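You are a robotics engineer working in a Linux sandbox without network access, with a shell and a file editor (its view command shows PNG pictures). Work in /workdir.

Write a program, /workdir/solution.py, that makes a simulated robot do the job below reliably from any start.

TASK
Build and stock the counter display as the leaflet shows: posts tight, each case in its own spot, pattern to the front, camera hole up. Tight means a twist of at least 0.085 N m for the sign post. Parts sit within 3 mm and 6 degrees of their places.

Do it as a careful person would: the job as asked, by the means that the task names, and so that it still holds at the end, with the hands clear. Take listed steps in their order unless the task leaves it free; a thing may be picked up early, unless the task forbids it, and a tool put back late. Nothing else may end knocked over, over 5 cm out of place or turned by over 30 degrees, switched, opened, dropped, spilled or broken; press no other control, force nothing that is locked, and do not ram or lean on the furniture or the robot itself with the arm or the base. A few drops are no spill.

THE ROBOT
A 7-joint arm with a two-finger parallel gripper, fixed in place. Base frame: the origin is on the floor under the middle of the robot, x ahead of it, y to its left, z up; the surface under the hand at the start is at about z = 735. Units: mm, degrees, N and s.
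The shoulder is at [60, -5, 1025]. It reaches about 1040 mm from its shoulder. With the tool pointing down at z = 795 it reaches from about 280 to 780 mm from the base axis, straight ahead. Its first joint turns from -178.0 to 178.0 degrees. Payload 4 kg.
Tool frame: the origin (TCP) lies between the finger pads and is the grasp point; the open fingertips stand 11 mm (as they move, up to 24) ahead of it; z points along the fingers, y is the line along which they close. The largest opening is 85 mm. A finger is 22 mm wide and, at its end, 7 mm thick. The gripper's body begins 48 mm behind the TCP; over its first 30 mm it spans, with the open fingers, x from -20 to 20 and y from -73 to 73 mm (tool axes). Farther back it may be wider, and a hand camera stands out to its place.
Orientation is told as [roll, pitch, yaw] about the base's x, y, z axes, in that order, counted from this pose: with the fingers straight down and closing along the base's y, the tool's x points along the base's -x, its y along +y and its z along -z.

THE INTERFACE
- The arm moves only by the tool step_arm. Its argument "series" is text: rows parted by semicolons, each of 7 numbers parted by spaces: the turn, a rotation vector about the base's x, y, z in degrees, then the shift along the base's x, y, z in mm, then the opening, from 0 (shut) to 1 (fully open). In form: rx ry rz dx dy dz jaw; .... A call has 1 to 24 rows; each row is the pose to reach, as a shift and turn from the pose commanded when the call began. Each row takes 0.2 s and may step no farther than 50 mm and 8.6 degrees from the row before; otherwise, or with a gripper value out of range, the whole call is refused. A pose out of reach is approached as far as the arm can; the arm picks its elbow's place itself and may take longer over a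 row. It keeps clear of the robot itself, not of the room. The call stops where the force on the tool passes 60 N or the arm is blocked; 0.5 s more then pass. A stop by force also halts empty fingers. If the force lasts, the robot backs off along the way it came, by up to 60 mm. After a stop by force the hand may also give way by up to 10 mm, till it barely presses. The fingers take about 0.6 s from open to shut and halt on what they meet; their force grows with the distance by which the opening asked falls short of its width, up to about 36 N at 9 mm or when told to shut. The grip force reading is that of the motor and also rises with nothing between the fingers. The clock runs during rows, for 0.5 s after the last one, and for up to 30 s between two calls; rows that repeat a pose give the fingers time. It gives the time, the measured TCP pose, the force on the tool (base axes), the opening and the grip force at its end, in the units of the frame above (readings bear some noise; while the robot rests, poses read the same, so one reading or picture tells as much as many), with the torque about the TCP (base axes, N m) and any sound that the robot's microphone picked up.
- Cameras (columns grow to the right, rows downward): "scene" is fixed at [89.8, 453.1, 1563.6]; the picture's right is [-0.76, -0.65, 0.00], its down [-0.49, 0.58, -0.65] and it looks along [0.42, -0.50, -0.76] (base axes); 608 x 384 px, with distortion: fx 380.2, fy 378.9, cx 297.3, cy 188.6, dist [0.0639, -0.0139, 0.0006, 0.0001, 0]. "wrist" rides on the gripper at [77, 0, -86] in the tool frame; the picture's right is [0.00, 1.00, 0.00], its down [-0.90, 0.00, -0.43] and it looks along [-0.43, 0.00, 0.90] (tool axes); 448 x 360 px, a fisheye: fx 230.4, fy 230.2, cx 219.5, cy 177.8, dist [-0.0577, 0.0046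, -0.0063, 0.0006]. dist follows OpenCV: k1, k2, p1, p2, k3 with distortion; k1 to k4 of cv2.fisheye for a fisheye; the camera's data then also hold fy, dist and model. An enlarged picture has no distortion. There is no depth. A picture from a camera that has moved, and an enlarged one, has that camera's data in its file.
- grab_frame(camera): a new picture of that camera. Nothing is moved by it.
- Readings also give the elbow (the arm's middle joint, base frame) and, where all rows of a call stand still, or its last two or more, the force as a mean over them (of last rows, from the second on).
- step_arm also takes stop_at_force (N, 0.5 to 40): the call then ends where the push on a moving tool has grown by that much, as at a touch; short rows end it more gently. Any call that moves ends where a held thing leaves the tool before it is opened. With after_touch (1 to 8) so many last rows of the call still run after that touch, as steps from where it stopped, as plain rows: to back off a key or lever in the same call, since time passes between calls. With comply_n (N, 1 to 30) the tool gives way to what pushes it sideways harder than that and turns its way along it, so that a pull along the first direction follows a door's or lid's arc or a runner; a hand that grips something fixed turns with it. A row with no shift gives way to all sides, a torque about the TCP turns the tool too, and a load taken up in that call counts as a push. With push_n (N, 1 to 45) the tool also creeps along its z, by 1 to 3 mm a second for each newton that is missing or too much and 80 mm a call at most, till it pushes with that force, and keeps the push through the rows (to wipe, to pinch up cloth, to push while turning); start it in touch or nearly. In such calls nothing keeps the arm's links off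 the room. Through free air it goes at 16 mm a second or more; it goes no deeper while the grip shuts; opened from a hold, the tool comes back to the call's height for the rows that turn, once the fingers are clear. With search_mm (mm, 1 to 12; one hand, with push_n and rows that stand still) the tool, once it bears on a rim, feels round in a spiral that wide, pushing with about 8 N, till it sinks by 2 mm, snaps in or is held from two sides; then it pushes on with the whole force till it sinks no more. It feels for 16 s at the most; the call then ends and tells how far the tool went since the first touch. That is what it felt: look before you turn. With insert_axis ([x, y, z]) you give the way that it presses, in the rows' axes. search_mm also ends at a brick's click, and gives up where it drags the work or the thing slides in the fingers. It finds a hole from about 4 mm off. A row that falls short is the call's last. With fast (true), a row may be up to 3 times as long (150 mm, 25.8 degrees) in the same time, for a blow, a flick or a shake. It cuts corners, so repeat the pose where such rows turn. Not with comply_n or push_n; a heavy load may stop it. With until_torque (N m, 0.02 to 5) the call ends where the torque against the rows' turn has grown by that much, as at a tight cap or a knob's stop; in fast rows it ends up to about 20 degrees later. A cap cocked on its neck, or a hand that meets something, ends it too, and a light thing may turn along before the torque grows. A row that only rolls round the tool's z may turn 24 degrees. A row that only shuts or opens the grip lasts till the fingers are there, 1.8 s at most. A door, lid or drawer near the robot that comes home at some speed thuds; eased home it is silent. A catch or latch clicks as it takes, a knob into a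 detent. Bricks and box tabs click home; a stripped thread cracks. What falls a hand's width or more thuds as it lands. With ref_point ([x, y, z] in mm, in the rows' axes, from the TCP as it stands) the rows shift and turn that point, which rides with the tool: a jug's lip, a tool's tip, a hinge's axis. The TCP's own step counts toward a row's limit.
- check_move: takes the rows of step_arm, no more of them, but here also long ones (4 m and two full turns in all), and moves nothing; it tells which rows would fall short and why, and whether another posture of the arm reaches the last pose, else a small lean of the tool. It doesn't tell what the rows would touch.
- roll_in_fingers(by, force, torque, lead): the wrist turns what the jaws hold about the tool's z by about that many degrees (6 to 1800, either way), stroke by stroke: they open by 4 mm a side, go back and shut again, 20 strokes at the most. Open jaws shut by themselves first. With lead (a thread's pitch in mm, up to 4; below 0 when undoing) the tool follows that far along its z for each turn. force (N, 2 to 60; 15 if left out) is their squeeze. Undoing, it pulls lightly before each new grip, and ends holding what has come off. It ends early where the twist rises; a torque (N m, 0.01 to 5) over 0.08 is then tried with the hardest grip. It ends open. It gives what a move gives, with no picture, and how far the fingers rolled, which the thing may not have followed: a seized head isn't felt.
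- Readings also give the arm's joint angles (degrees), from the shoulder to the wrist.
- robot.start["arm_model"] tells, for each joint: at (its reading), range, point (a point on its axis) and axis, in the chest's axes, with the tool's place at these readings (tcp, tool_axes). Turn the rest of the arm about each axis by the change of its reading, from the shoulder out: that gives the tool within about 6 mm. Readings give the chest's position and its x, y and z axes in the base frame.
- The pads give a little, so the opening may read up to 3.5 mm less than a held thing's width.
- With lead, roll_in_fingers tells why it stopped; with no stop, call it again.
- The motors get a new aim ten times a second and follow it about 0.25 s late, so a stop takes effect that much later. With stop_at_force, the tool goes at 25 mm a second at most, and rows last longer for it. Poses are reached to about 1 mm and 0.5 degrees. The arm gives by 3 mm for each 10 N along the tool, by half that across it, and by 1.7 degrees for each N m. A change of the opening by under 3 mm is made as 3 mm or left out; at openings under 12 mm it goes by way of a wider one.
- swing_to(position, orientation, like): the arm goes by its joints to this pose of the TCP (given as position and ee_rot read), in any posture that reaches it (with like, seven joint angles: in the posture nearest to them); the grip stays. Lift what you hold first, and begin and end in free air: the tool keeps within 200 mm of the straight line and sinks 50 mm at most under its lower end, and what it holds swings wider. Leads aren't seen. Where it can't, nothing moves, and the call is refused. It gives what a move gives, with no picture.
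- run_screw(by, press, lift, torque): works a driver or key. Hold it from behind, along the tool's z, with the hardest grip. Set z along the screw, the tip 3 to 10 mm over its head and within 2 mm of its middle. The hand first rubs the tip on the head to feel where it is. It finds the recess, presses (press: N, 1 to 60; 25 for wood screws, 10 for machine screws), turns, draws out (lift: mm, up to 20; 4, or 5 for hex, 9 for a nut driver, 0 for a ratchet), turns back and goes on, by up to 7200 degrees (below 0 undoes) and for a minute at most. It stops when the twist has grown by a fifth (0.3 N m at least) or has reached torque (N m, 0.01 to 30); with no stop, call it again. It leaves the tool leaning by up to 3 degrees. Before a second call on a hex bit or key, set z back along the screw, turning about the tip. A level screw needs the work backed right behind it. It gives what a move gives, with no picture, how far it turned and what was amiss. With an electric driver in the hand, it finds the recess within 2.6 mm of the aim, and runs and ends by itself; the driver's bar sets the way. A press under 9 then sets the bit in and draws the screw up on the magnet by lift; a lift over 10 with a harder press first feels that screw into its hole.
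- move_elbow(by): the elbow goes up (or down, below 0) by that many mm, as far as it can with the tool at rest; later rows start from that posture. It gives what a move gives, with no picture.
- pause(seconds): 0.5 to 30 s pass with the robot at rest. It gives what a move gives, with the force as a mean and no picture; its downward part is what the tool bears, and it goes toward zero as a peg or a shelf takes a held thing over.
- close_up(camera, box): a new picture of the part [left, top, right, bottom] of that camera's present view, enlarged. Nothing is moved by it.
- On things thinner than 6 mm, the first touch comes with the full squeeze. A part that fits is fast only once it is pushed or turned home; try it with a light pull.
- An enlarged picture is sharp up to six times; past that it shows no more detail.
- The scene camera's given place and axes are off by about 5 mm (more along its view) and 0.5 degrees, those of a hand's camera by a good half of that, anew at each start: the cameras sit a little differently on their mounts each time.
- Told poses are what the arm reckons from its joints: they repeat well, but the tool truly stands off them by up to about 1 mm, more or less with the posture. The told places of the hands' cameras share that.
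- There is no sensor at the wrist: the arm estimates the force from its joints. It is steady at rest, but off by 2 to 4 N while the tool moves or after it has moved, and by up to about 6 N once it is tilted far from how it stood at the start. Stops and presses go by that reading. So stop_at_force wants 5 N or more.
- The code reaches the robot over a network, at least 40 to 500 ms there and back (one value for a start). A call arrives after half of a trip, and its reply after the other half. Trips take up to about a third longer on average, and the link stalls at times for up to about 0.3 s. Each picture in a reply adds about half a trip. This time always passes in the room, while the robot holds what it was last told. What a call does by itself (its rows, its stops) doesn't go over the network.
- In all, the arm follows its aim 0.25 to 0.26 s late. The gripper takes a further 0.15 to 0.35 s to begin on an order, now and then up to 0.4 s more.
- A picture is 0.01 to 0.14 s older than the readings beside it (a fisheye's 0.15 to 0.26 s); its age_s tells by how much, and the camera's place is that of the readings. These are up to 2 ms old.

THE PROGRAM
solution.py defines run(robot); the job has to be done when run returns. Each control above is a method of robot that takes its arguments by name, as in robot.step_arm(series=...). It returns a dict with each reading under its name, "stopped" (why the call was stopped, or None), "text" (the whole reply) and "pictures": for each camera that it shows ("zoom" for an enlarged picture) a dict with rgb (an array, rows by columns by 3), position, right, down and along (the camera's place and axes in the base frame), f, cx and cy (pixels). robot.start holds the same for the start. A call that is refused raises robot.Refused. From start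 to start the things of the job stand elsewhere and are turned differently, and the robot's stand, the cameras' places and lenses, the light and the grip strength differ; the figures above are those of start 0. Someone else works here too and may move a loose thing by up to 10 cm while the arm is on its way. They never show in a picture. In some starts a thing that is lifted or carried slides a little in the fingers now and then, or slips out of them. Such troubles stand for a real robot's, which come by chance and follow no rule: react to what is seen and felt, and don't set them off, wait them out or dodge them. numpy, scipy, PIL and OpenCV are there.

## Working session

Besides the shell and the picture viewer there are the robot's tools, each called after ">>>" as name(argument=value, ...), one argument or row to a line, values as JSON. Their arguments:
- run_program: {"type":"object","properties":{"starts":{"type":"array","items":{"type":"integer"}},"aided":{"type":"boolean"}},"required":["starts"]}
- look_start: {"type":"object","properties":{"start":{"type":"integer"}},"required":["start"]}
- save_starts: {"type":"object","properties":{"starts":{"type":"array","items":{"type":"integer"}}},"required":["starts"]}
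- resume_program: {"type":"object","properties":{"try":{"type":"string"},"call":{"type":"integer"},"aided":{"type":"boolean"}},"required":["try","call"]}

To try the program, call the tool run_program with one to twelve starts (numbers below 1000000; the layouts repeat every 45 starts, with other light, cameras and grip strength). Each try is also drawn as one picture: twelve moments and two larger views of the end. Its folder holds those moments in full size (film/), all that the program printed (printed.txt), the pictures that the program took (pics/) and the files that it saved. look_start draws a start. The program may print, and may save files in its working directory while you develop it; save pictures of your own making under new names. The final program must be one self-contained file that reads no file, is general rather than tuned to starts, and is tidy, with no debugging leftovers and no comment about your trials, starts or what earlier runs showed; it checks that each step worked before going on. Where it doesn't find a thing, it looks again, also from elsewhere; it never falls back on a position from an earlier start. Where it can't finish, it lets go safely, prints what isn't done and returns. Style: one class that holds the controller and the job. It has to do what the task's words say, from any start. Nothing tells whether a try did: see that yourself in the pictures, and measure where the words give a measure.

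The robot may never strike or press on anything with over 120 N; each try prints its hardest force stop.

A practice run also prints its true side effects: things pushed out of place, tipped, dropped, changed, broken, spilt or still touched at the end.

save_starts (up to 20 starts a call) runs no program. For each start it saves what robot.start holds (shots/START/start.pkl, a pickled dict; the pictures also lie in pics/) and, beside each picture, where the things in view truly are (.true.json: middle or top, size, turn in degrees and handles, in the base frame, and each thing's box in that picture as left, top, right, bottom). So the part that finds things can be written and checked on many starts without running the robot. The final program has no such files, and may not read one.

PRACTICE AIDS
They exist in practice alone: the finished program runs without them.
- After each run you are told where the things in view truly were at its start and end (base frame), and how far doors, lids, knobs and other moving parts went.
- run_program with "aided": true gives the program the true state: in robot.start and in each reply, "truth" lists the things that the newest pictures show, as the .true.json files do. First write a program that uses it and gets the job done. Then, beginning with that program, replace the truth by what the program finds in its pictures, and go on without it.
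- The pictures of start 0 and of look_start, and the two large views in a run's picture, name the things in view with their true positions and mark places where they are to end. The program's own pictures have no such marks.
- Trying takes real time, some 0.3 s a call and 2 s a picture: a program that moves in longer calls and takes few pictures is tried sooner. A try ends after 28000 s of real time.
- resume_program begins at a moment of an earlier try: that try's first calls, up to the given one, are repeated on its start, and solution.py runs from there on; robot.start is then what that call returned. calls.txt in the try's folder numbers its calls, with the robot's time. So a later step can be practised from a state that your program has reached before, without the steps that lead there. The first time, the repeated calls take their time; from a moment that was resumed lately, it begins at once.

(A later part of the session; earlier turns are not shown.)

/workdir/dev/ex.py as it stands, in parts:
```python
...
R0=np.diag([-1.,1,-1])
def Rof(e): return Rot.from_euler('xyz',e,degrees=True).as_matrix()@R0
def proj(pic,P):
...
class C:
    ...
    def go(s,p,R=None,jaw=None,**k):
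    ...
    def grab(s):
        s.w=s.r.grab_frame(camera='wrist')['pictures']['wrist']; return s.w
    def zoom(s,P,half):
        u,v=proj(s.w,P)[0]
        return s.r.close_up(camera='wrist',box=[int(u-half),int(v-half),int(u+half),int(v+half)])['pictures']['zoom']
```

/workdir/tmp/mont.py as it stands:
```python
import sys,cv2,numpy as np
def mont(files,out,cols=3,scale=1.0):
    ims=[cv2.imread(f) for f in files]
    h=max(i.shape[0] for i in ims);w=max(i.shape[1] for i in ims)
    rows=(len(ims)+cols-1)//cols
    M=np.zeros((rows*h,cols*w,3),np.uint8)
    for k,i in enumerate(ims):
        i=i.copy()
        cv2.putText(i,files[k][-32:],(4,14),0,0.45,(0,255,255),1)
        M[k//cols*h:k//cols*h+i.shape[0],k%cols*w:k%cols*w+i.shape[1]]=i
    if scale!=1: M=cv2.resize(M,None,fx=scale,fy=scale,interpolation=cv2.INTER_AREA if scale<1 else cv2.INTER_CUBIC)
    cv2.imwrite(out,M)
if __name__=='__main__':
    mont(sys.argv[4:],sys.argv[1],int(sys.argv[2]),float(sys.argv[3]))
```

>>> run_program(
  starts=[9],
)

```text
start 9: the program ran to its end; ended at 6 s after 19 calls; force stops 0; side effects: none; picture: runs/004_start9/film.png
truly, at the start (base frame, mm): display plinth middle [483.0, 45.0, 756.0], turned -90.0 degrees; white riser middle [278.0, -253.0, 774.0], turned 179.0 degrees; white riser middle [325.0, -273.0, 774.0], turned 96.0 degrees; display shelf middle [328.0, 46.0, 749.0], turned -90.0 degrees; header sign middle [490.0, -310.0, 782.0], turned 0.0 degrees; yellow price card middle [416.0, -194.0, 770.0], turned -90.0 degrees; red offer card middle [466.0, -195.0, 770.0], turned -90.0 degrees; purple case holder middle [314.0, 286.0, 754.0], turned -90.0 degrees; teal wave phone case middle [463.0, 420.0, 822.0], turned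 -90.0 degrees; purple case holder middle [364.0, 286.0, 754.0], turned -90.0 degrees; orange dotted phone case middle [313.0, 421.0, 822.0], turned -90.0 degrees; purple case holder middle [414.0, 286.0, 754.0], turned -90.0 degrees; yellow star phone case middle [513.0, 420.0, 822.0], turned -90.0 degrees; purple case holder middle [464.0, 285.0, 754.0], turned -90.0 degrees; white heart phone case middle [363.0, 421.0, 822.0], turned -90.0 degrees; purple case holder middle [514.0, 285.0, 754.0], turned -90.0 degrees
truly, at the end (base frame, mm): display plinth middle [483.0, 45.0, 756.0], turned -90.0 degrees; white riser middle [278.0, -253.0, 774.0], turned 179.0 degrees; white riser middle [325.0, -273.0, 774.0], turned 96.0 degrees; display shelf middle [328.0, 46.0, 749.0], turned -90.0 degrees; header sign middle [490.0, -310.0, 782.0], turned 0.0 degrees; yellow price card middle [416.0, -194.0, 770.0], turned -90.0 degrees; red offer card middle [466.0, -195.0, 770.0], turned -90.0 degrees; purple case holder middle [314.0, 286.0, 754.0], turned -90.0 degrees; teal wave phone case middle [463.0, 420.0, 822.0], turned -90.0 degrees; purple case holder middle [364.0, 286.0, 754.0], turned -90.0 degrees; orange dotted phone case middle [313.0, 421.0, 822.0], turned -90.0 degrees; yellow star phone case middle [513.0, 420.0, 822.0], turned -90.0 degrees; white heart phone case middle [363.0, 421.0, 822.0], turned -90.0 degrees; blue flower phone case middle [563.0, 420.0, 822.0], turned -90.0 degrees; purple case holder middle [633.0, 100.0, 752.0], turned 13.0 degrees; green dragon phone case middle [413.0, 421.0, 822.0], turned -90.0 degrees
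[ 430. -100. 1150.] [429.6, -100.3, 1149.8] [0.1, 0.0, 0.1] None [41.4, 26.8, 93.9, 78.6, -27.4, 101.9, -133.1]
[ 600. -310. 1120.] [600.2, -310.3, 1119.7] [0.0, -25.0, -0.2] None [-5.4, 38.7, 70.4, 62.6, -59.0, 88.3, -118.4]
[ 670. -330. 1040.] [669.9, -330.3, 1039.4] [-0.1, -25.0, -0.2] None [-9.2, 49.3, 66.2, 57.3, -65.8, 82.6, -120.0]
```

```bash
cd /workdir; python3 -c "
import cv2,glob,numpy as np
f=sorted(glob.glob('runs/004_start9/pics/*zoom.png'))
ims=[cv2.imread(x) for x in f]
M=np.vstack([np.hstack(ims[i*5:i*5+5]) for i in range(3)])
cv2.imwrite('tmp/a.png',M[::-1,::-1]); print(M.shape)
cv2.imwrite('tmp/b.png',cv2.resize(cv2.imread('runs/004_start9/pics/004_wrist.png')[::-1,::-1],None,fx=2,fy=2))
"
```

```text
(1344, 2240, 3)
```

View /workdir/tmp/a.png

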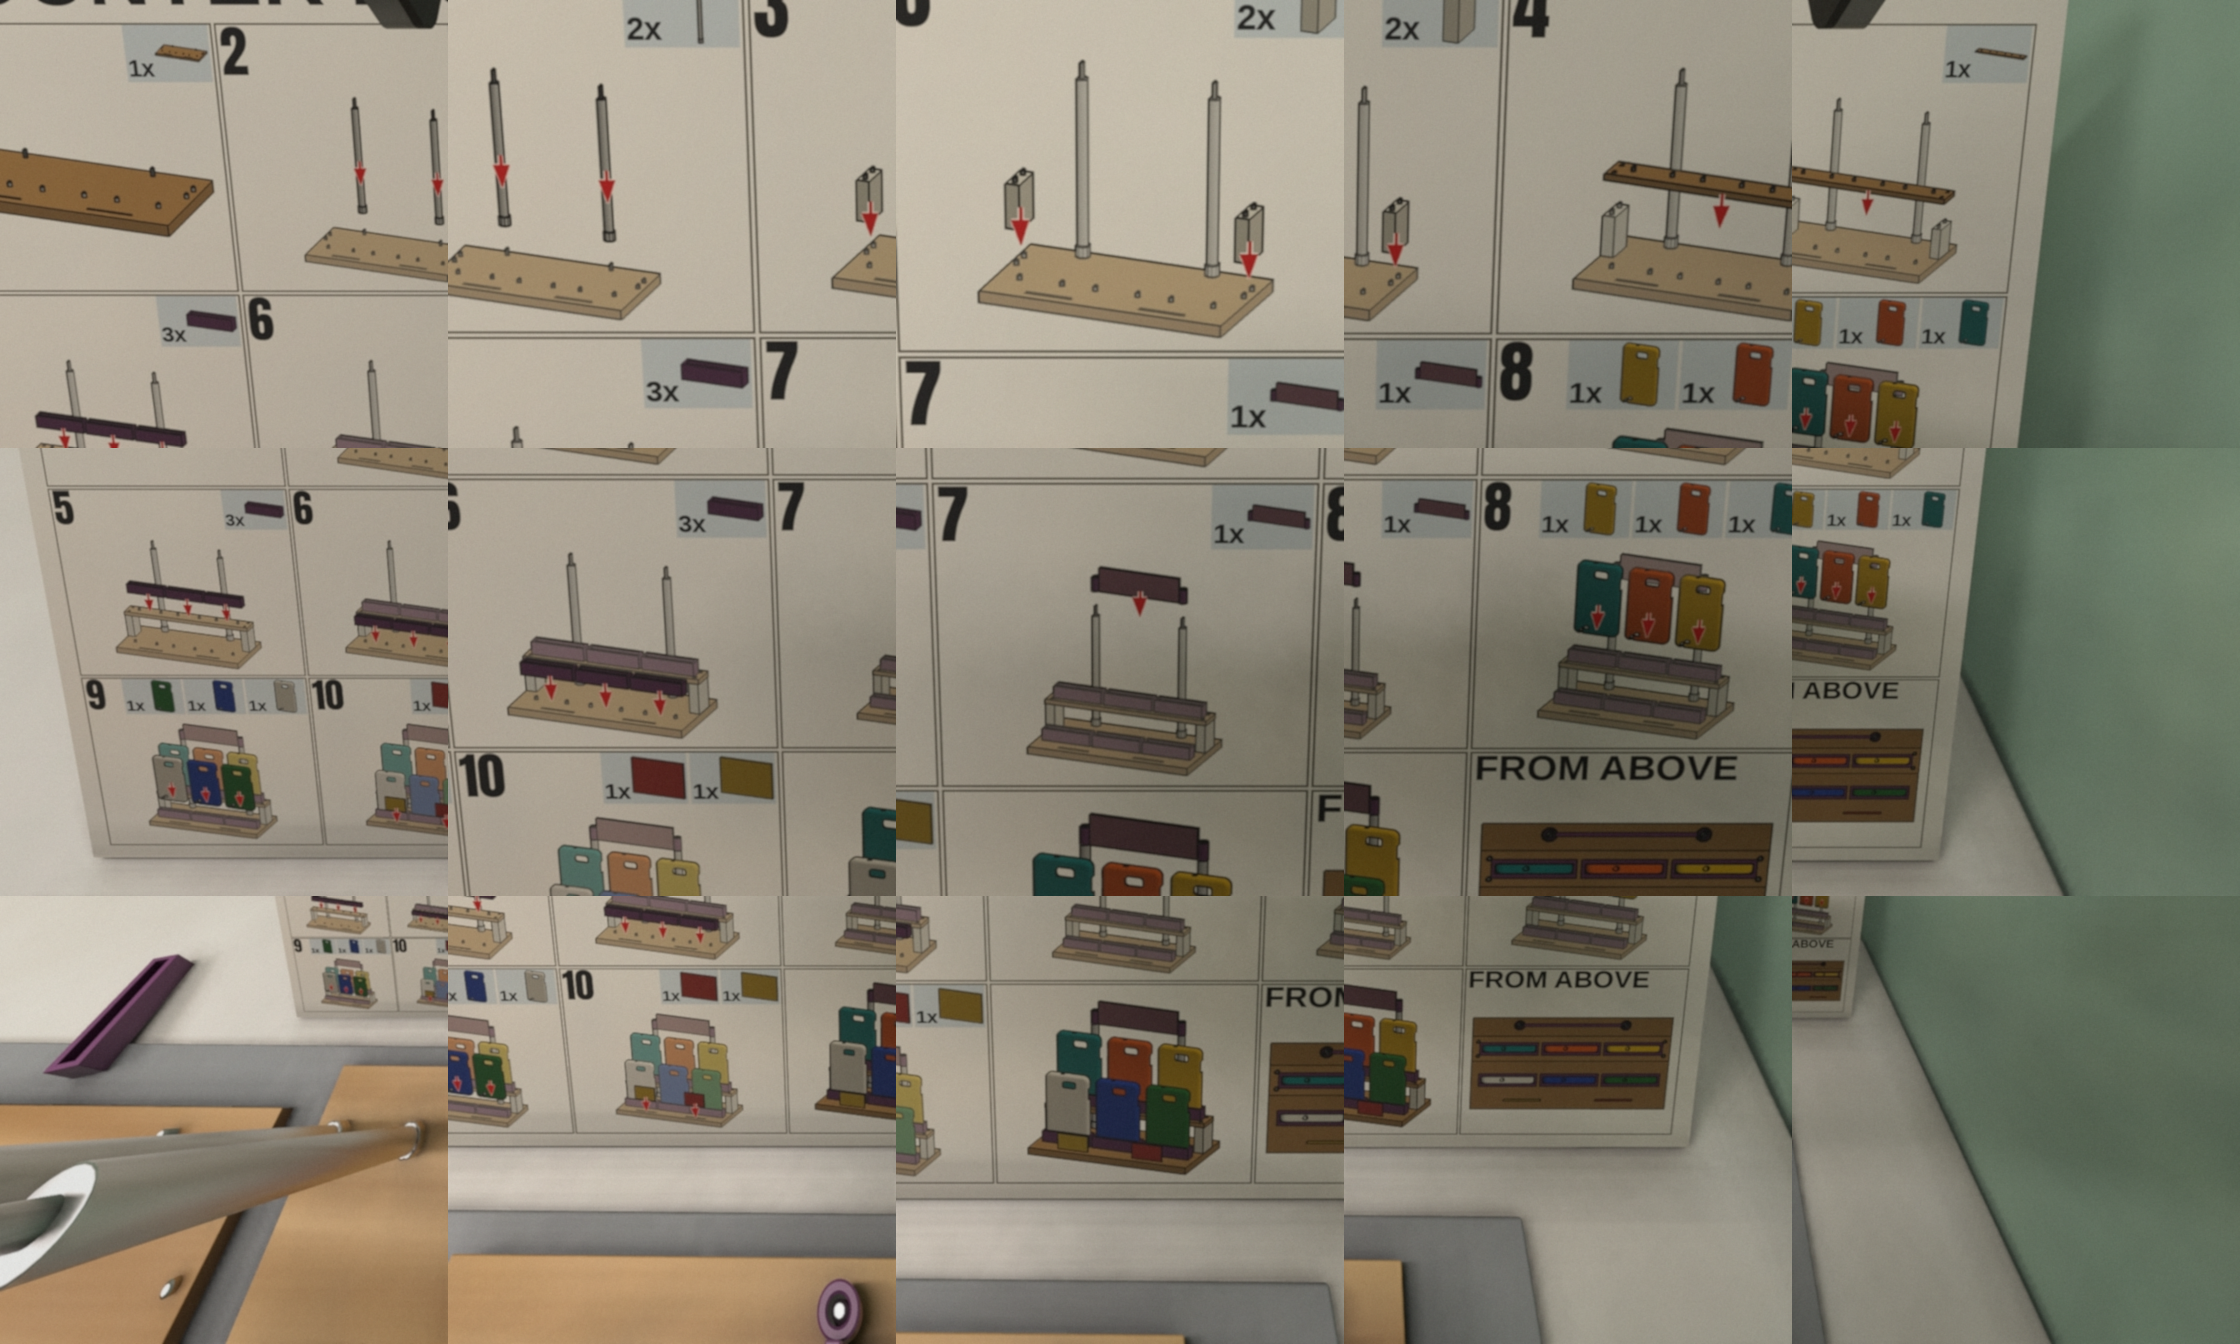

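View /workdir/tmp/b.png

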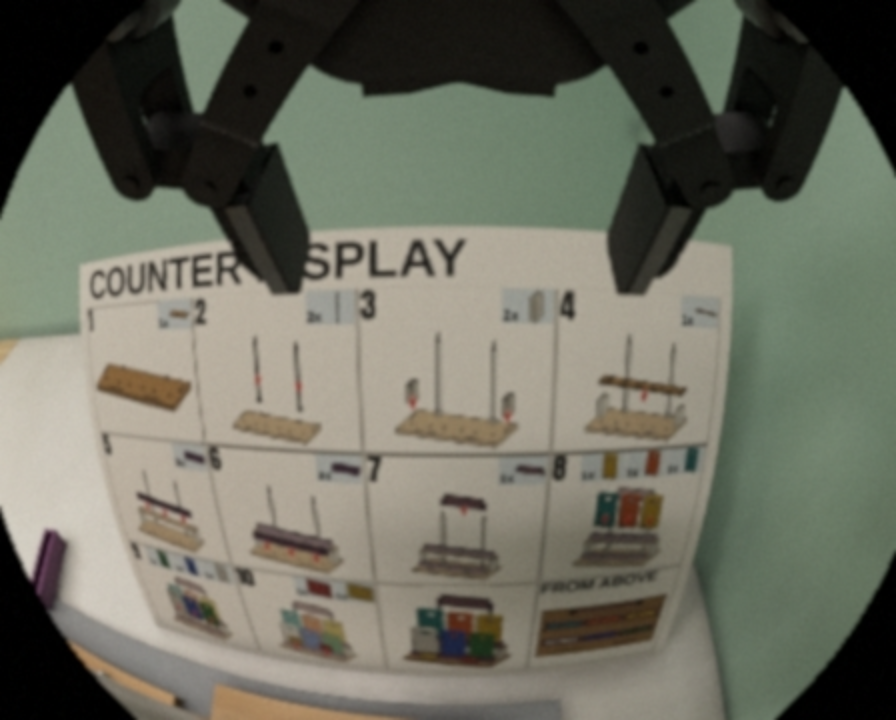

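```bash
cd /workdir; cat > solution.py <<'E'
import sys; sys.path.insert(0,'/workdir/dev')
from ex import *
def run(robot):
    c=C(robot)
    def view(cam,e,pts,half):
        R=Rof(e)
        c.go(np.array(cam)-R@np.array([77,0,-86.]),R)
        c.grab()
        for P in pts: c.zoom(P,half)
    c.go([430,100,1100])
    view([440,-10,1000],[0,0,0],[[430,25,760],[510,25,760],[430,-50,760],[510,-50,760]],45)
    view([440,-160,1000],[0,0,0],[[430,-215,760],[510,-215,760],[430,-140,760],[510,-140,760]],45)
    view([300,-10,950],[0,0,0],[[320,25,752],[320,-50,752]],50)
    view([300,-200,950],[0,0,0],[[320,-215,752],[320,-140,752]],50)
    view([270,-330,950],[0,0,0],[[270,-295,790],[285,-403,790],[410,-335,770],[460,-335,770]],45)
    view([380,-440,1000],[0,0,0],[[400,-450,790],[570,-450,790],[485,-450,790]],38)
    c.go([430,-300,1100])
    c.go([430,100,1100])
    view([320,145,950],[0,0,0],[[305,145,760],[355,145,760],[405,145,760]],70)
    c.go([400,145,1050])
    view([330,280,1100],[0,0,0],[[303,280,860],[353,280,860],[403,280,860],[453,280,860],[503,280,860],[553,280,860]],60)
E
```

```text
(no output)
```

>>> run_program(
  starts=[0],
)

```text
start 0: the program ran to its end; ended at 37 s after 48 calls; force stops 0; side effects: none; picture: runs/005_start0/film.png
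truly, at the start (base frame, mm): display plinth middle [475.0, -95.0, 756.0], turned -90.0 degrees; white riser middle [285.0, -403.0, 774.0], turned -167.0 degrees; white riser middle [270.0, -295.0, 774.0], turned -40.0 degrees; display shelf middle [320.0, -95.0, 749.0], turned -90.0 degrees; header sign middle [485.0, -450.0, 782.0], turned 0.0 degrees; yellow price card middle [410.0, -335.0, 770.0], turned -90.0 degrees; red offer card middle [460.0, -335.0, 770.0], turned -90.0 degrees; purple case holder middle [305.0, 145.0, 754.0], turned -90.0 degrees; teal wave phone case middle [453.0, 280.0, 822.0], turned -90.0 degrees; purple case holder middle [355.0, 145.0, 754.0], turned -90.0 degrees; orange dotted phone case middle [303.0, 280.0, 822.0], turned -90.0 degrees; purple case holder middle [405.0, 145.0, 754.0], turned -90.0 degrees; yellow star phone case middle [503.0, 280.0, 822.0], turned -90.0 degrees; purple case holder middle [466.0, 127.0, 754.0], turned 95.0 degrees; white heart phone case middle [353.0, 280.0, 822.0], turned -90.0 degrees; purple case holder middle [707.0, -73.0, 748.0], turned 80.0 degrees
truly, at the end (base frame, mm): display plinth middle [475.0, -95.0, 756.0], turned -90.0 degrees; white riser middle [270.0, -295.0, 774.0], turned -40.0 degrees; display shelf middle [320.0, -95.0, 749.0], turned -90.0 degrees; header sign middle [485.0, -450.0, 782.0], turned 0.0 degrees; yellow price card middle [410.0, -335.0, 770.0], turned -90.0 degrees; red offer card middle [460.0, -335.0, 770.0], turned -90.0 degrees; purple case holder middle [305.0, 145.0, 754.0], turned -90.0 degrees; teal wave phone case middle [453.0, 280.0, 822.0], turned -90.0 degrees; purple case holder middle [355.0, 145.0, 754.0], turned -90.0 degrees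; orange dotted phone case middle [303.0, 280.0, 822.0], turned -90.0 degrees; purple case holder middle [405.0, 145.0, 754.0], turned -90.0 degrees; yellow star phone case middle [503.0, 280.0, 822.0], turned -90.0 degrees; purple case holder middle [466.0, 127.0, 754.0], turned 95.0 degrees; white heart phone case middle [351.0, 285.0, 825.0], turned -90.0 degrees; purple case holder middle [707.0, -73.0, 748.0], turned 80.0 degrees; blue flower phone case middle [553.0, 280.0, 822.0], turned -90.0 degrees
[ 430.  100. 1100.] [430.0, 99.1, 1100.3] [0.1, 0.0, 0.0] None [-15.7, 12.9, -38.9, 84.9, 8.0, 85.0, 156.8]
[517. -10. 914.] [516.8, -10.3, 913.9] [0.1, 0.1, 0.0] None [-22.4, 31.6, -31.8, 95.1, 18.8, 58.8, 164.5]
[ 517. -160.  914.] [516.8, -160.8, 914.7] [0.2, -0.1, 0.0] None [-50.5, 41.9, -53.6, 89.0, 35.4, 67.4, 170.0]
[377. -10. 864.] [376.4, -10.8, 864.7] [-0.2, -0.2, 0.0] None [-43.4, 28.5, -55.5, 124.2, 34.7, 44.2, 144.9]
[ 377. -200.  864.] [377.0, -201.0, 863.7] [0.1, 0.0, 0.0] None [-75.7, 42.4, -66.7, 113.8, 47.3, 57.1, 165.5]
[ 347. -330.  864.] [346.5, -330.2, 864.2] [0.2, -0.1, 0.0] None [-91.3, 59.4, -80.7, 102.0, 61.0, 75.9, 175.5]
[ 457. -440.  914.] [407.9, -391.7, 891.9] [0.2, -0.1, 0.0] None [-78.1, 87.2, -117.3, 82.1, 90.8, 117.3, 175.5]
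[ 430. -300. 1100.] [381.5, -251.4, 1078.6] [-0.1, -0.1, 0.0] None [-80.9, 54.0, -110.0, 83.8, 54.1, 109.7, 164.2]
[ 430.  100. 1100.] [381.6, 148.9, 1077.9] [-0.1, 0.0, 0.0] None [-33.1, 32.1, -93.7, 92.5, 32.0, 89.9, 118.6]
[397. 145. 864.] [348.5, 193.6, 842.4] [0.3, 0.1, 0.0] None [-11.3, 43.9, -68.1, 120.3, 52.5, 53.8, 93.0]
[ 400.  145. 1050.] [350.5, 193.8, 1028.1] [0.2, -0.1, 0.1] None [-24.9, 31.6, -89.2, 100.8, 32.1, 80.2, 109.9]
[ 407.  280. 1014.] [359.2, 328.2, 992.7] [0.0, 0.0, 0.0] None [6.4, 39.7, -73.0, 88.9, 38.4, 80.1, 97.6]
```

```bash
cd /workdir; python3 tmp/mont.py tmp/a.png 4 1 $(ls runs/005_start0/pics/*zoom.png | head -12);python3 tmp/mont.py tmp/b.png 4 1 $(ls runs/005_start0/pics/*zoom.png | tail -n +13)
```

```text
(no output)
```

View /workdir/tmp/a.png

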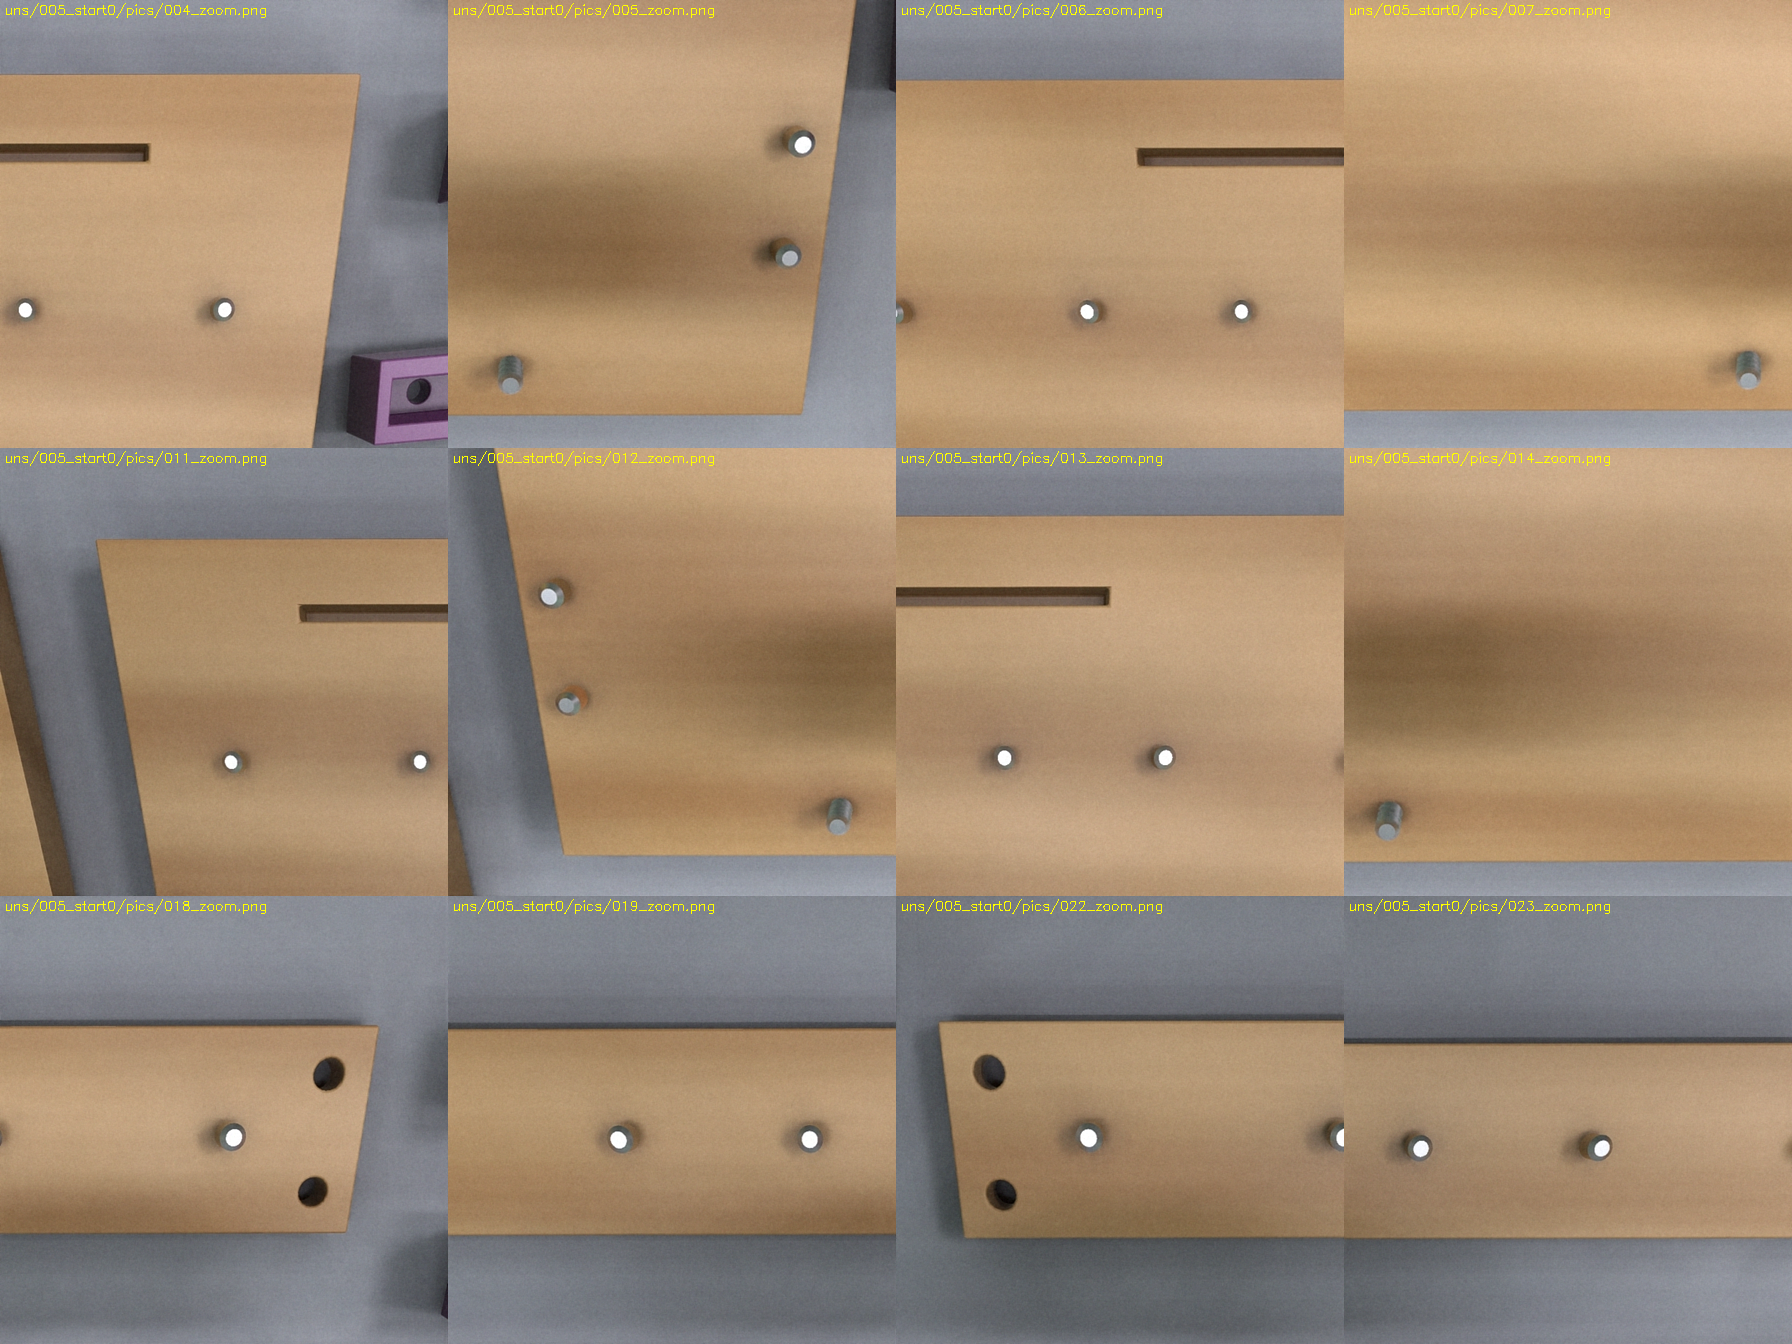

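View /workdir/tmp/b.png

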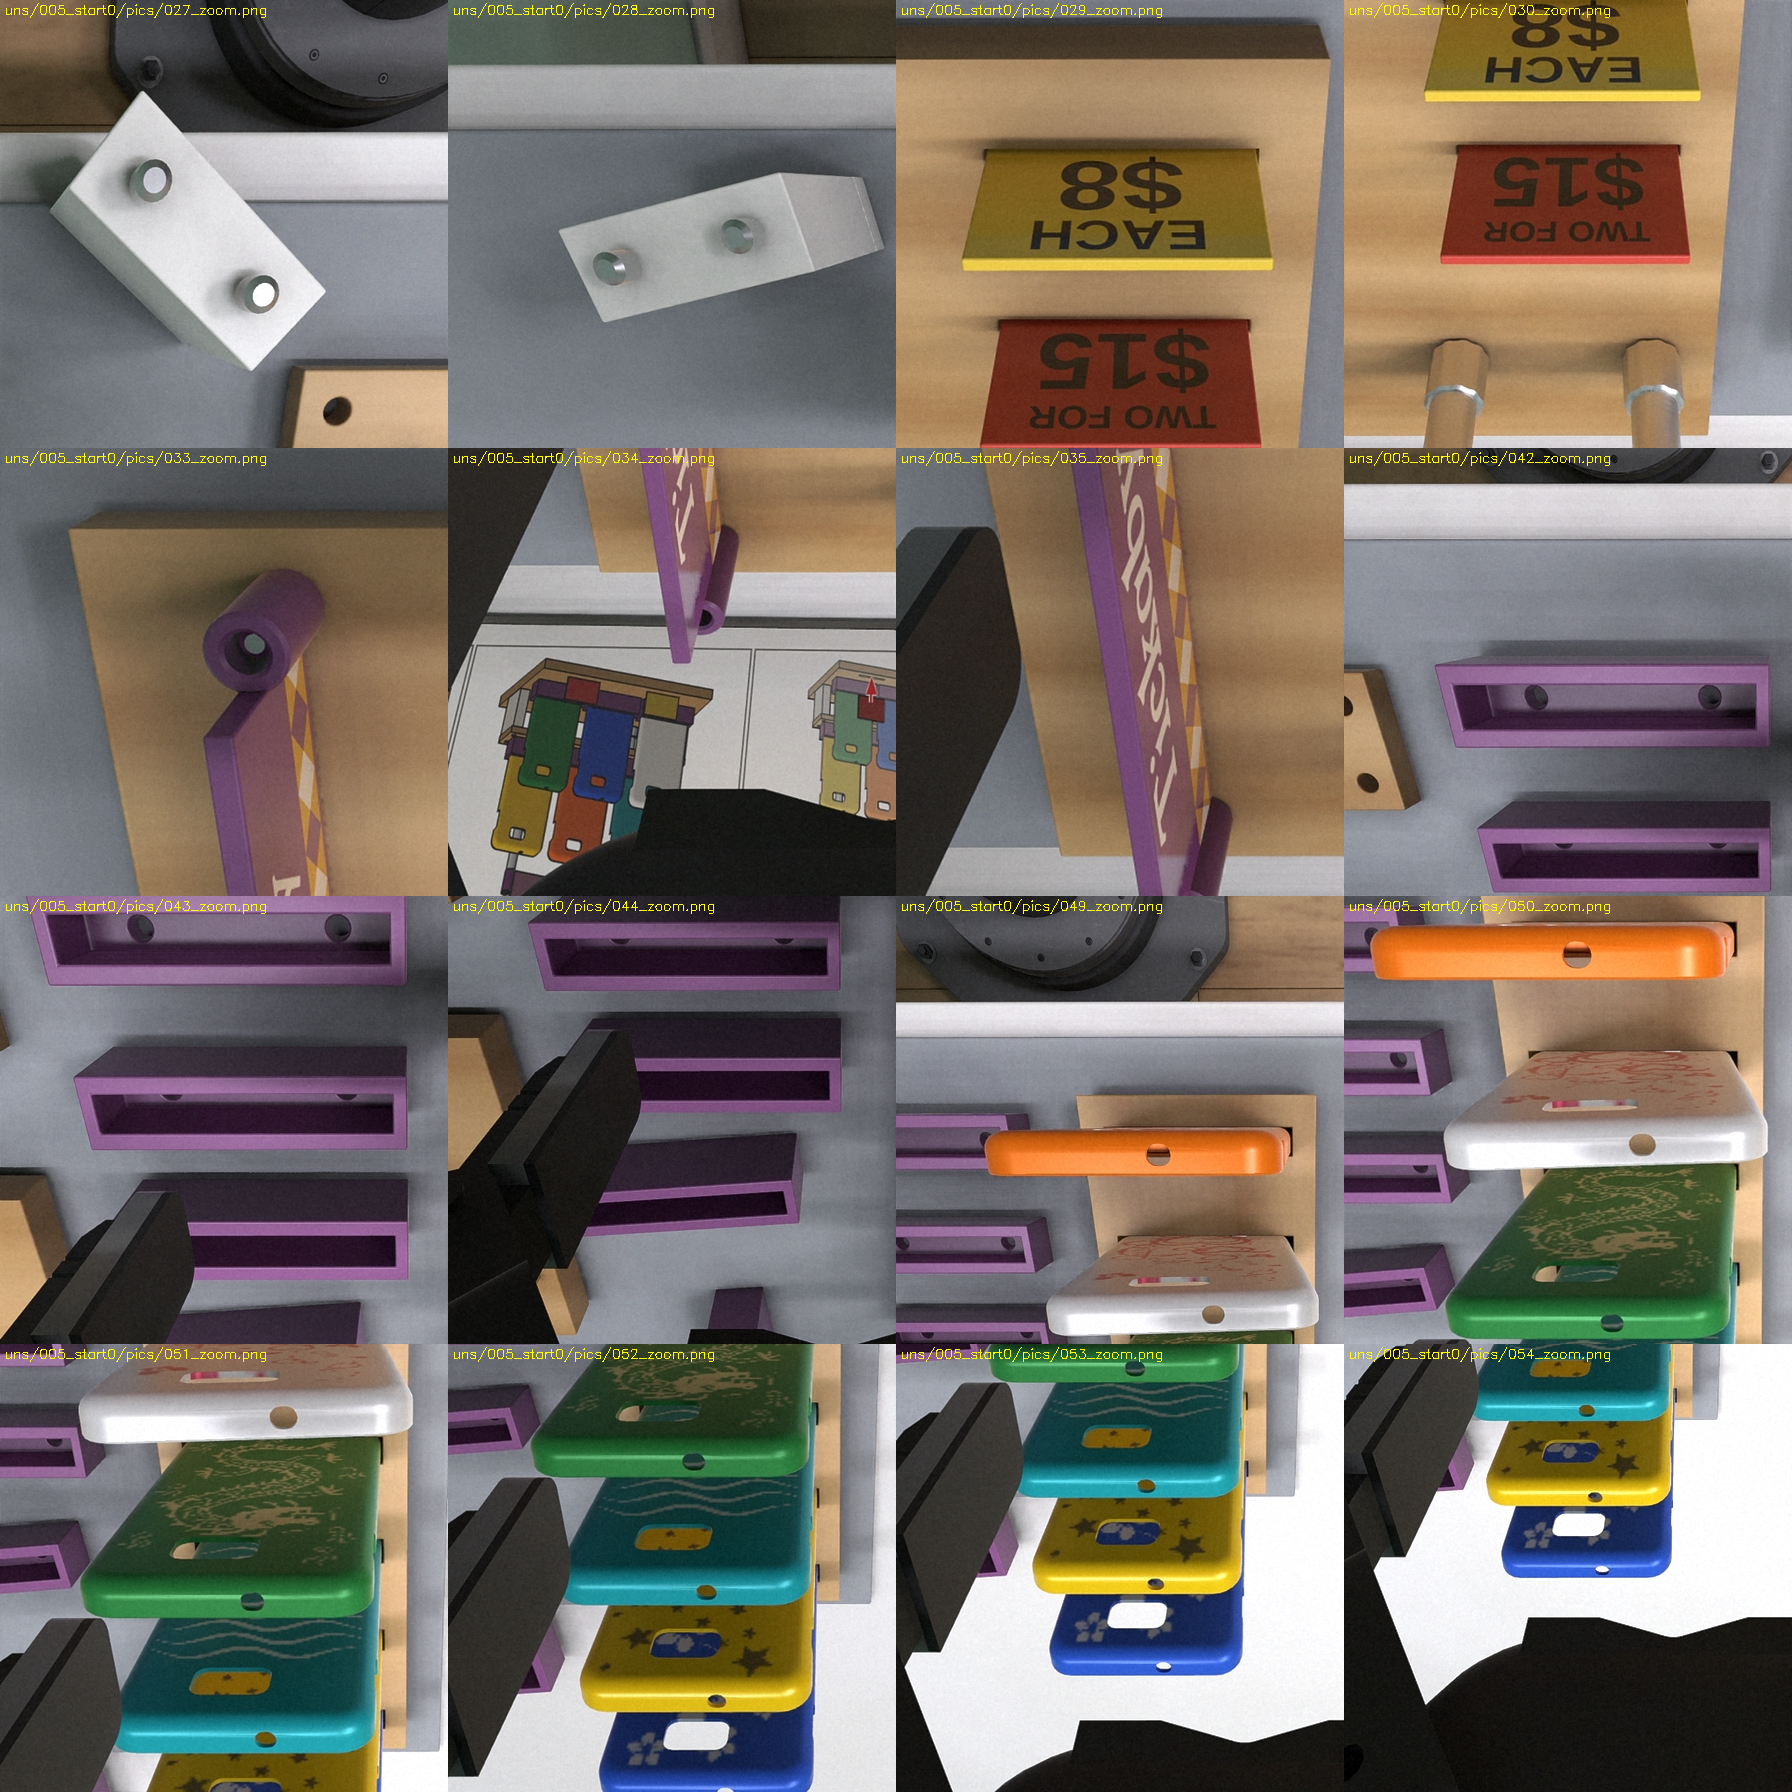

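```bash
cd /workdir; cat > dev/kin.py <<'E'
import numpy as np
from scipy.spatial.transform import Rotation as Rot
def rv2m(v): return Rot.from_rotvec(v).as_matrix()
class Kin:
    def __init__(s,start):
        m=start['arm_model']; s.at=np.array(m['at']); s.rng=np.array(m['range'])
        A=np.array(start['chest axes']).T; o=np.array(start['chest position'])
        s.pt=np.array(m['point'])@A.T+o; s.ax=np.array(m['axis'])@A.T; s.ax/=np.linalg.norm(s.ax,axis=1)[:,None]
        s.tcp=A@np.array(m['tcp'])+o; s.R=A@np.array(m['tool_axes']).T
    def fk(s,q):
        R=np.eye(3);t=np.zeros(3);P=[];A=[]
        Ms=Rot.from_rotvec(s.ax*np.radians(q-s.at)[:,None]).as_matrix()
        for i in range(7):
            P.append(R@s.pt[i]+t);A.append(R@s.ax[i])
            t=t+R@(s.pt[i]-Ms[i]@s.pt[i]);R=R@Ms[i]
        return R@s.tcp+t,R@s.R,np.array(P),np.array(A)
    def ik(s,p,R,q0=None):
        w=p-R[:,2]*309; az=np.degrees(np.arctan2(w[1],w[0]-60))
        if q0 is None:
            phi=(np.degrees(np.arctan2(R[1,0],R[0,0]))-az+180)%360-180
            q=np.array([az,20,0,90,0,70,phi])
        else: q=np.array(q0,float)
        for it in range(60):
            x,M,P,A=s.fk(q)
            e=np.r_[(p-x)/300,Rot.from_matrix(R@M.T).as_rotvec()]
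            J=np.vstack([np.cross(A,x-P).T/300,A.T]); J[:,2]=0
            d=np.linalg.solve(J.T@J+1e-5*np.eye(7),J.T@e); d*=min(1,0.4/max(1e-9,np.abs(d).max()))
            q=q+np.degrees(d)
            if np.abs(e).max()<1e-4: return q
        return None
E
cat > solution.py <<'E'
import sys,time; sys.path.insert(0,'/workdir/dev')
from ex import *
from kin import *
def eul(R): return Rot.from_matrix(R@R0.T).as_euler('xyz',degrees=True)
def run(robot):
    c=C(robot); K=Kin(robot.start)
    def swing(p,R):
        p=np.array(p,float); q=K.ik(p,R); print('ik',np.round(q,1))
        t=time.time()
        r=robot.swing_to(position=list(map(float,p)),orientation=list(map(float,eul(R))),like=list(map(float,q)))
        print(r['text'],time.time()-t); c.p=p;c.R=R;c.last=r
    sc=robot.start['pictures']['scene']; cam=sc['position']
    p=np.array([250,450,1150.])
    d=p-np.array([0,0,-80])-cam; az=np.degrees(np.arctan2(d[1],d[0])); print(d,az)
    def shot():
        u,v=proj(sc,c.p+[0,0,110])[0]
        robot.close_up(camera='scene',box=[int(u-70),max(0,int(v-70)),int(u+70),max(0,int(v-70))+140])
    p=np.array([300,330,1150.]); d=p-cam; az=np.degrees(np.arctan2(d[1],d[0]))
    swing(p,Rof([0,0,az-90]))
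    shot()
    c.go(p,Rof([0,0,az])); shot()
    for w in (46,32,24,12,0):
        c.go(p,jaw=w/85); c.go(p); print(w,c.last['grip_width']); shot(); c.grab()
    c.go(p,Rof([0,0,az-90])); shot()
    c.go(p,Rof([0,0,az-180])); shot()
    for d in ([.3,0,0],[.3,0,0],[.3,0,0],[-.3,0,0],[-.3,0,0],[0,.5,0],[0,-.5,0],[0,0,.5],[0,0,-.5],[0,0,0],[0,0,0]):
        c.go(c.p+d)
    r=robot.check_move(series='0 0 0 0 -200 -100 1; 0 0 0 -100 -330 -390 1; 0 0 0 500 0 0 1'); print({k:v for k,v in r.items()})
    r=robot.check_move(series='0 0 0 0 -200 -100 1'); print({k:v for k,v in r.items()})
E
```

```text
(no output)
```

>>> run_program(
  starts=[1],
)

```text
start 1: the program ran to its end; ended at 39 s after 41 calls; force stops 0; side effects: none; picture: runs/006_start1/film.png
truly, at the start (base frame, mm): display plinth middle [371.0, 379.0, 756.0], turned -45.0 degrees; white riser middle [510.0, 52.0, 774.0], turned -52.0 degrees; white riser middle [397.0, 69.0, 774.0], turned 0.0 degrees; display shelf middle [260.0, 270.0, 749.0], turned -45.0 degrees; header sign middle [627.0, 133.0, 782.0], turned 45.0 degrees; yellow price card middle [493.0, 162.0, 770.0], turned -45.0 degrees; red offer card middle [529.0, 197.0, 770.0], turned -45.0 degrees; purple case holder middle [90.0, 425.0, 754.0], turned 125.0 degrees; teal wave phone case middle [92.0, 630.0, 822.0], turned -45.0 degrees; purple case holder middle [117.0, 465.0, 754.0], turned -45.0 degrees; orange dotted phone case middle [-15.0, 525.0, 822.0], turned -45.0 degrees; purple case holder middle [153.0, 501.0, 754.0], turned -45.0 degrees; yellow star phone case middle [128.0, 665.0, 822.0], turned -45.0 degrees; purple case holder middle [188.0, 536.0, 754.0], turned -45.0 degrees; white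 heart phone case middle [21.0, 560.0, 822.0], turned -45.0 degrees; purple case holder middle [224.0, 571.0, 754.0], turned -45.0 degrees
truly, at the end (base frame, mm): display plinth middle [371.0, 379.0, 756.0], turned -45.0 degrees; white riser middle [510.0, 52.0, 774.0], turned -52.0 degrees; white riser middle [397.0, 69.0, 774.0], turned 0.0 degrees; display shelf middle [260.0, 270.0, 749.0], turned -45.0 degrees; header sign middle [627.0, 133.0, 782.0], turned 45.0 degrees; yellow price card middle [493.0, 162.0, 770.0], turned -45.0 degrees; red offer card middle [529.0, 197.0, 770.0], turned -45.0 degrees; purple case holder middle [90.0, 425.0, 754.0], turned 125.0 degrees; teal wave phone case middle [92.0, 630.0, 822.0], turned -45.0 degrees; purple case holder middle [117.0, 465.0, 754.0], turned -45.0 degrees; orange dotted phone case middle [-15.0, 525.0, 822.0], turned -45.0 degrees; purple case holder middle [153.0, 501.0, 754.0], turned -45.0 degrees; yellow star phone case middle [128.0, 665.0, 822.0], turned -45.0 degrees; purple case holder middle [188.0, 536.0, 754.0], turned -45.0 degrees; white heart phone case middle [21.0, 560.0, 822.0], turned -45.0 degrees; purple case holder middle [224.0, 571.0, 754.0], turned -45.0 degrees
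 1150.] [300.5, 330.0, 1149.9] [0.0, -0.1, -17.9] None [44.1, 13.6, -13.3, 72.2, 3.2, 94.5, 105.3]
24 24.4
[ 300.  330. 1150.] [300.5, 330.0, 1149.9] [0.0, -0.1, -17.9] None [44.1, 13.6, -13.3, 72.2, 3.2, 94.5, 105.3]
[ 300.  330. 1150.] [300.5, 330.0, 1149.9] [0.0, -0.1, -17.9] None [44.1, 13.6, -13.3, 72.2, 3.2, 94.5, 105.3]
12 12.4
[ 300.  330. 1150.] [300.5, 330.0, 1149.9] [0.0, -0.1, -17.9] None [44.1, 13.6, -13.3, 72.2, 3.2, 94.5, 105.3]
[ 300.  330. 1150.] [300.5, 330.0, 1149.9] [0.0, -0.1, -17.9] None [44.1, 13.6, -13.3, 72.2, 3.2, 94.5, 105.3]
0 0.0
[ 300.  330. 1150.] [300.4, 330.0, 1149.9] [-0.1, 0.1, -108.1] None [51.9, 13.1, -2.4, 72.5, 0.4, 94.5, 17.7]
[ 300.  330. 1150.] [300.1, 330.2, 1149.5] [-0.2, 0.0, 162.0] None [59.6, 12.8, 8.0, 72.9, -1.8, 94.3, -70.0]
[ 300.3  330.  1150. ] [300.2, 330.1, 1149.6] [-0.1, 0.0, 162.1] None [59.6, 12.8, 7.9, 72.9, -1.8, 94.4, -69.9]
[ 300.6  330.  1150. ] [300.2, 330.1, 1149.6] [-0.1, 0.0, 162.1] None [59.6, 12.8, 7.9, 72.9, -1.8, 94.4, -69.9]
[ 300.9  330.  1150. ] [301.2, 329.8, 1149.8] [-0.1, 0.0, 162.1] None [59.5, 12.8, 8.0, 72.8, -1.8, 94.4, -69.7]
[ 300.6  330.  1150. ] [301.1, 329.8, 1149.6] [-0.1, 0.0, 162.1] None [59.5, 12.8, 8.0, 72.8, -1.8, 94.4, -69.8]
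[ 300.3  330.  1150. ] [299.9, 330.2, 1149.7] [-0.1, 0.0, 162.1] None [59.6, 12.8, 7.9, 72.9, -1.8, 94.3, -69.9]
[ 300.3  330.5 1150. ] [300.1, 330.2, 1149.8] [-0.1, 0.0, 162.1] None [59.6, 12.8, 7.9, 72.9, -1.8, 94.4, -69.9]
[ 300.3  330.  1150. ] [300.1, 330.2, 1149.8] [-0.1, 0.0, 162.1] None [59.6, 12.8, 7.9, 72.9, -1.8, 94.4, -69.9]
[ 300.3  330.  1150.5] [300.1, 329.9, 1150.8] [-0.1, 0.0, 162.1] None [59.6, 12.8, 7.9, 72.7, -1.8, 94.5, -69.9]
[ 300.3  330.  1150. ] [299.9, 330.1, 1149.5] [-0.1, 0.0, 162.1] None [59.6, 12.8, 7.9, 72.9, -1.8, 94.4, -69.9]
[ 300.3  330.  1150. ] [299.9, 330.1, 1149.7] [-0.1, 0.0, 162.1] None [59.6, 12.8, 7.9, 72.9, -1.8, 94.4, -69.9]
[ 300.3  330.  1150. ] [299.9, 330.1, 1149.7] [-0.1, 0.0, 162.1] None [59.6, 12.8, 7.9, 72.9, -1.8, 94.4, -69.9]
{'stopped': None, 'text': 'would fall short: row 2, 3 (row 2: joint 4 at its end (1 is at the shoulder); short by 130.0 mm and 0.0 degrees; no clear posture reaches the last pose from here)', 'would fall short': 'row 2, 3 (row 2: joint 4 at its end (1 is at the shoulder); short by 130.0 mm and 0.0 degrees; no clear posture reaches the last pose from here)', 'pictures': {}}
{'stopped': None, 'text': 'every row is in reach', 'every row is in reach': '', 'pictures': {}}
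```

```bash
cd /workdir; head -30 runs/006_start1/printed.txt; python3 tmp/mont.py tmp/a.png 3 1 $(ls runs/006_start1/pics/*zoom.png); python3 tmp/mont.py tmp/b.png 3 1.3 $(ls runs/006_start1/pics/*wrist.png)
```

```text
[1088.2 -251.3  -61.4] -13.003460810025524
ik [53.8 13.   0.  72.5  0.  94.5 18.1]
clock: 4.4
position: [300.2, 330.2, 1150.4]
ee_rot: [0.0, 0.1, -108.2]
contact_force: [0.6, 1.2, -0.1]
ft_torque: [-0.33, 0.32, 0.03]
grip_width: 85.2
grip_force: 0.0
joint angles: [54.5, 12.9, 1.1, 72.5, -0.3, 94.5, 18.3]
elbow: [119.2, 74.2, 1434.8]
chest position: [0.2, -0.2, 1024.8]
chest axes: [[1.0, 0.0, 0.0], [0.0, 1.0, 0.0], [0.0, 0.0, 1.0]] 0.8435318470001221
[ 300.  330. 1150.] [300.4, 330.2, 1150.1] [0.0, -0.1, -17.8] None [44.1, 13.6, -13.3, 72.1, 3.2, 94.6, 105.4]
[ 300.  330. 1150.] [300.5, 330.0, 1149.9] [0.0, -0.1, -17.9] None [44.1, 13.6, -13.3, 72.2, 3.2, 94.5, 105.3]
[ 300.  330. 1150.] [300.5, 330.0, 1149.9] [0.0, -0.1, -17.9] None [44.1, 13.6, -13.3, 72.2, 3.2, 94.5, 105.3]
46 46.0
[ 300.  330. 1150.] [300.5, 330.0, 1149.9] [0.0, -0.1, -17.9] None [44.1, 13.6, -13.3, 72.2, 3.2, 94.5, 105.3]
[ 300.  330. 1150.] [300.5, 330.0, 1149.9] [0.0, -0.1, -17.9] None [44.1, 13.6, -13.3, 72.2, 3.2, 94.5, 105.3]
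32 32.4
[ 300.  330. 1150.] [300.5, 330.0, 1149.9] [0.0, -0.1, -17.9] None [44.1, 13.6, -13.3, 72.2, 3.2, 94.5, 105.3]
[ 300.  330. 1150.] [300.5, 330.0, 1149.9] [0.0, -0.1, -17.9] None [44.1, 13.6, -13.3, 72.2, 3.2, 94.5, 105.3]
24 24.4
[ 300.  330. 1150.] [300.5, 330.0, 1149.9] [0.0, -0.1, -17.9] None [44.1, 13.6, -13.3, 72.2, 3.2, 94.5, 105.3]
[ 300.  330. 1150.] [300.5, 330.0, 1149.9] [0.0, -0.1, -17.9] None [44.1, 13.6, -13.3, 72.2, 3.2, 94.5, 105.3]
12 12.4
[ 300.  330. 1150.] [300.5, 330.0, 1149.9] [0.0, -0.1, -17.9] None [44.1, 13.6, -13.3, 72.2, 3.2, 94.5, 105.3]
[ 300.  330. 1150.] [300.5, 330.0, 1149.9] [0.0, -0.1, -17.9] None [44.1, 13.6, -13.3, 72.2, 3.2, 94.5, 105.3]
0 0.0
[ 300.  330. 1150.] [300.4, 330.0, 1149.9] [-0.1, 0.1, -108.1] None [51.9, 13.1, -2.4, 72.5, 0.4, 94.5, 17.7]
```

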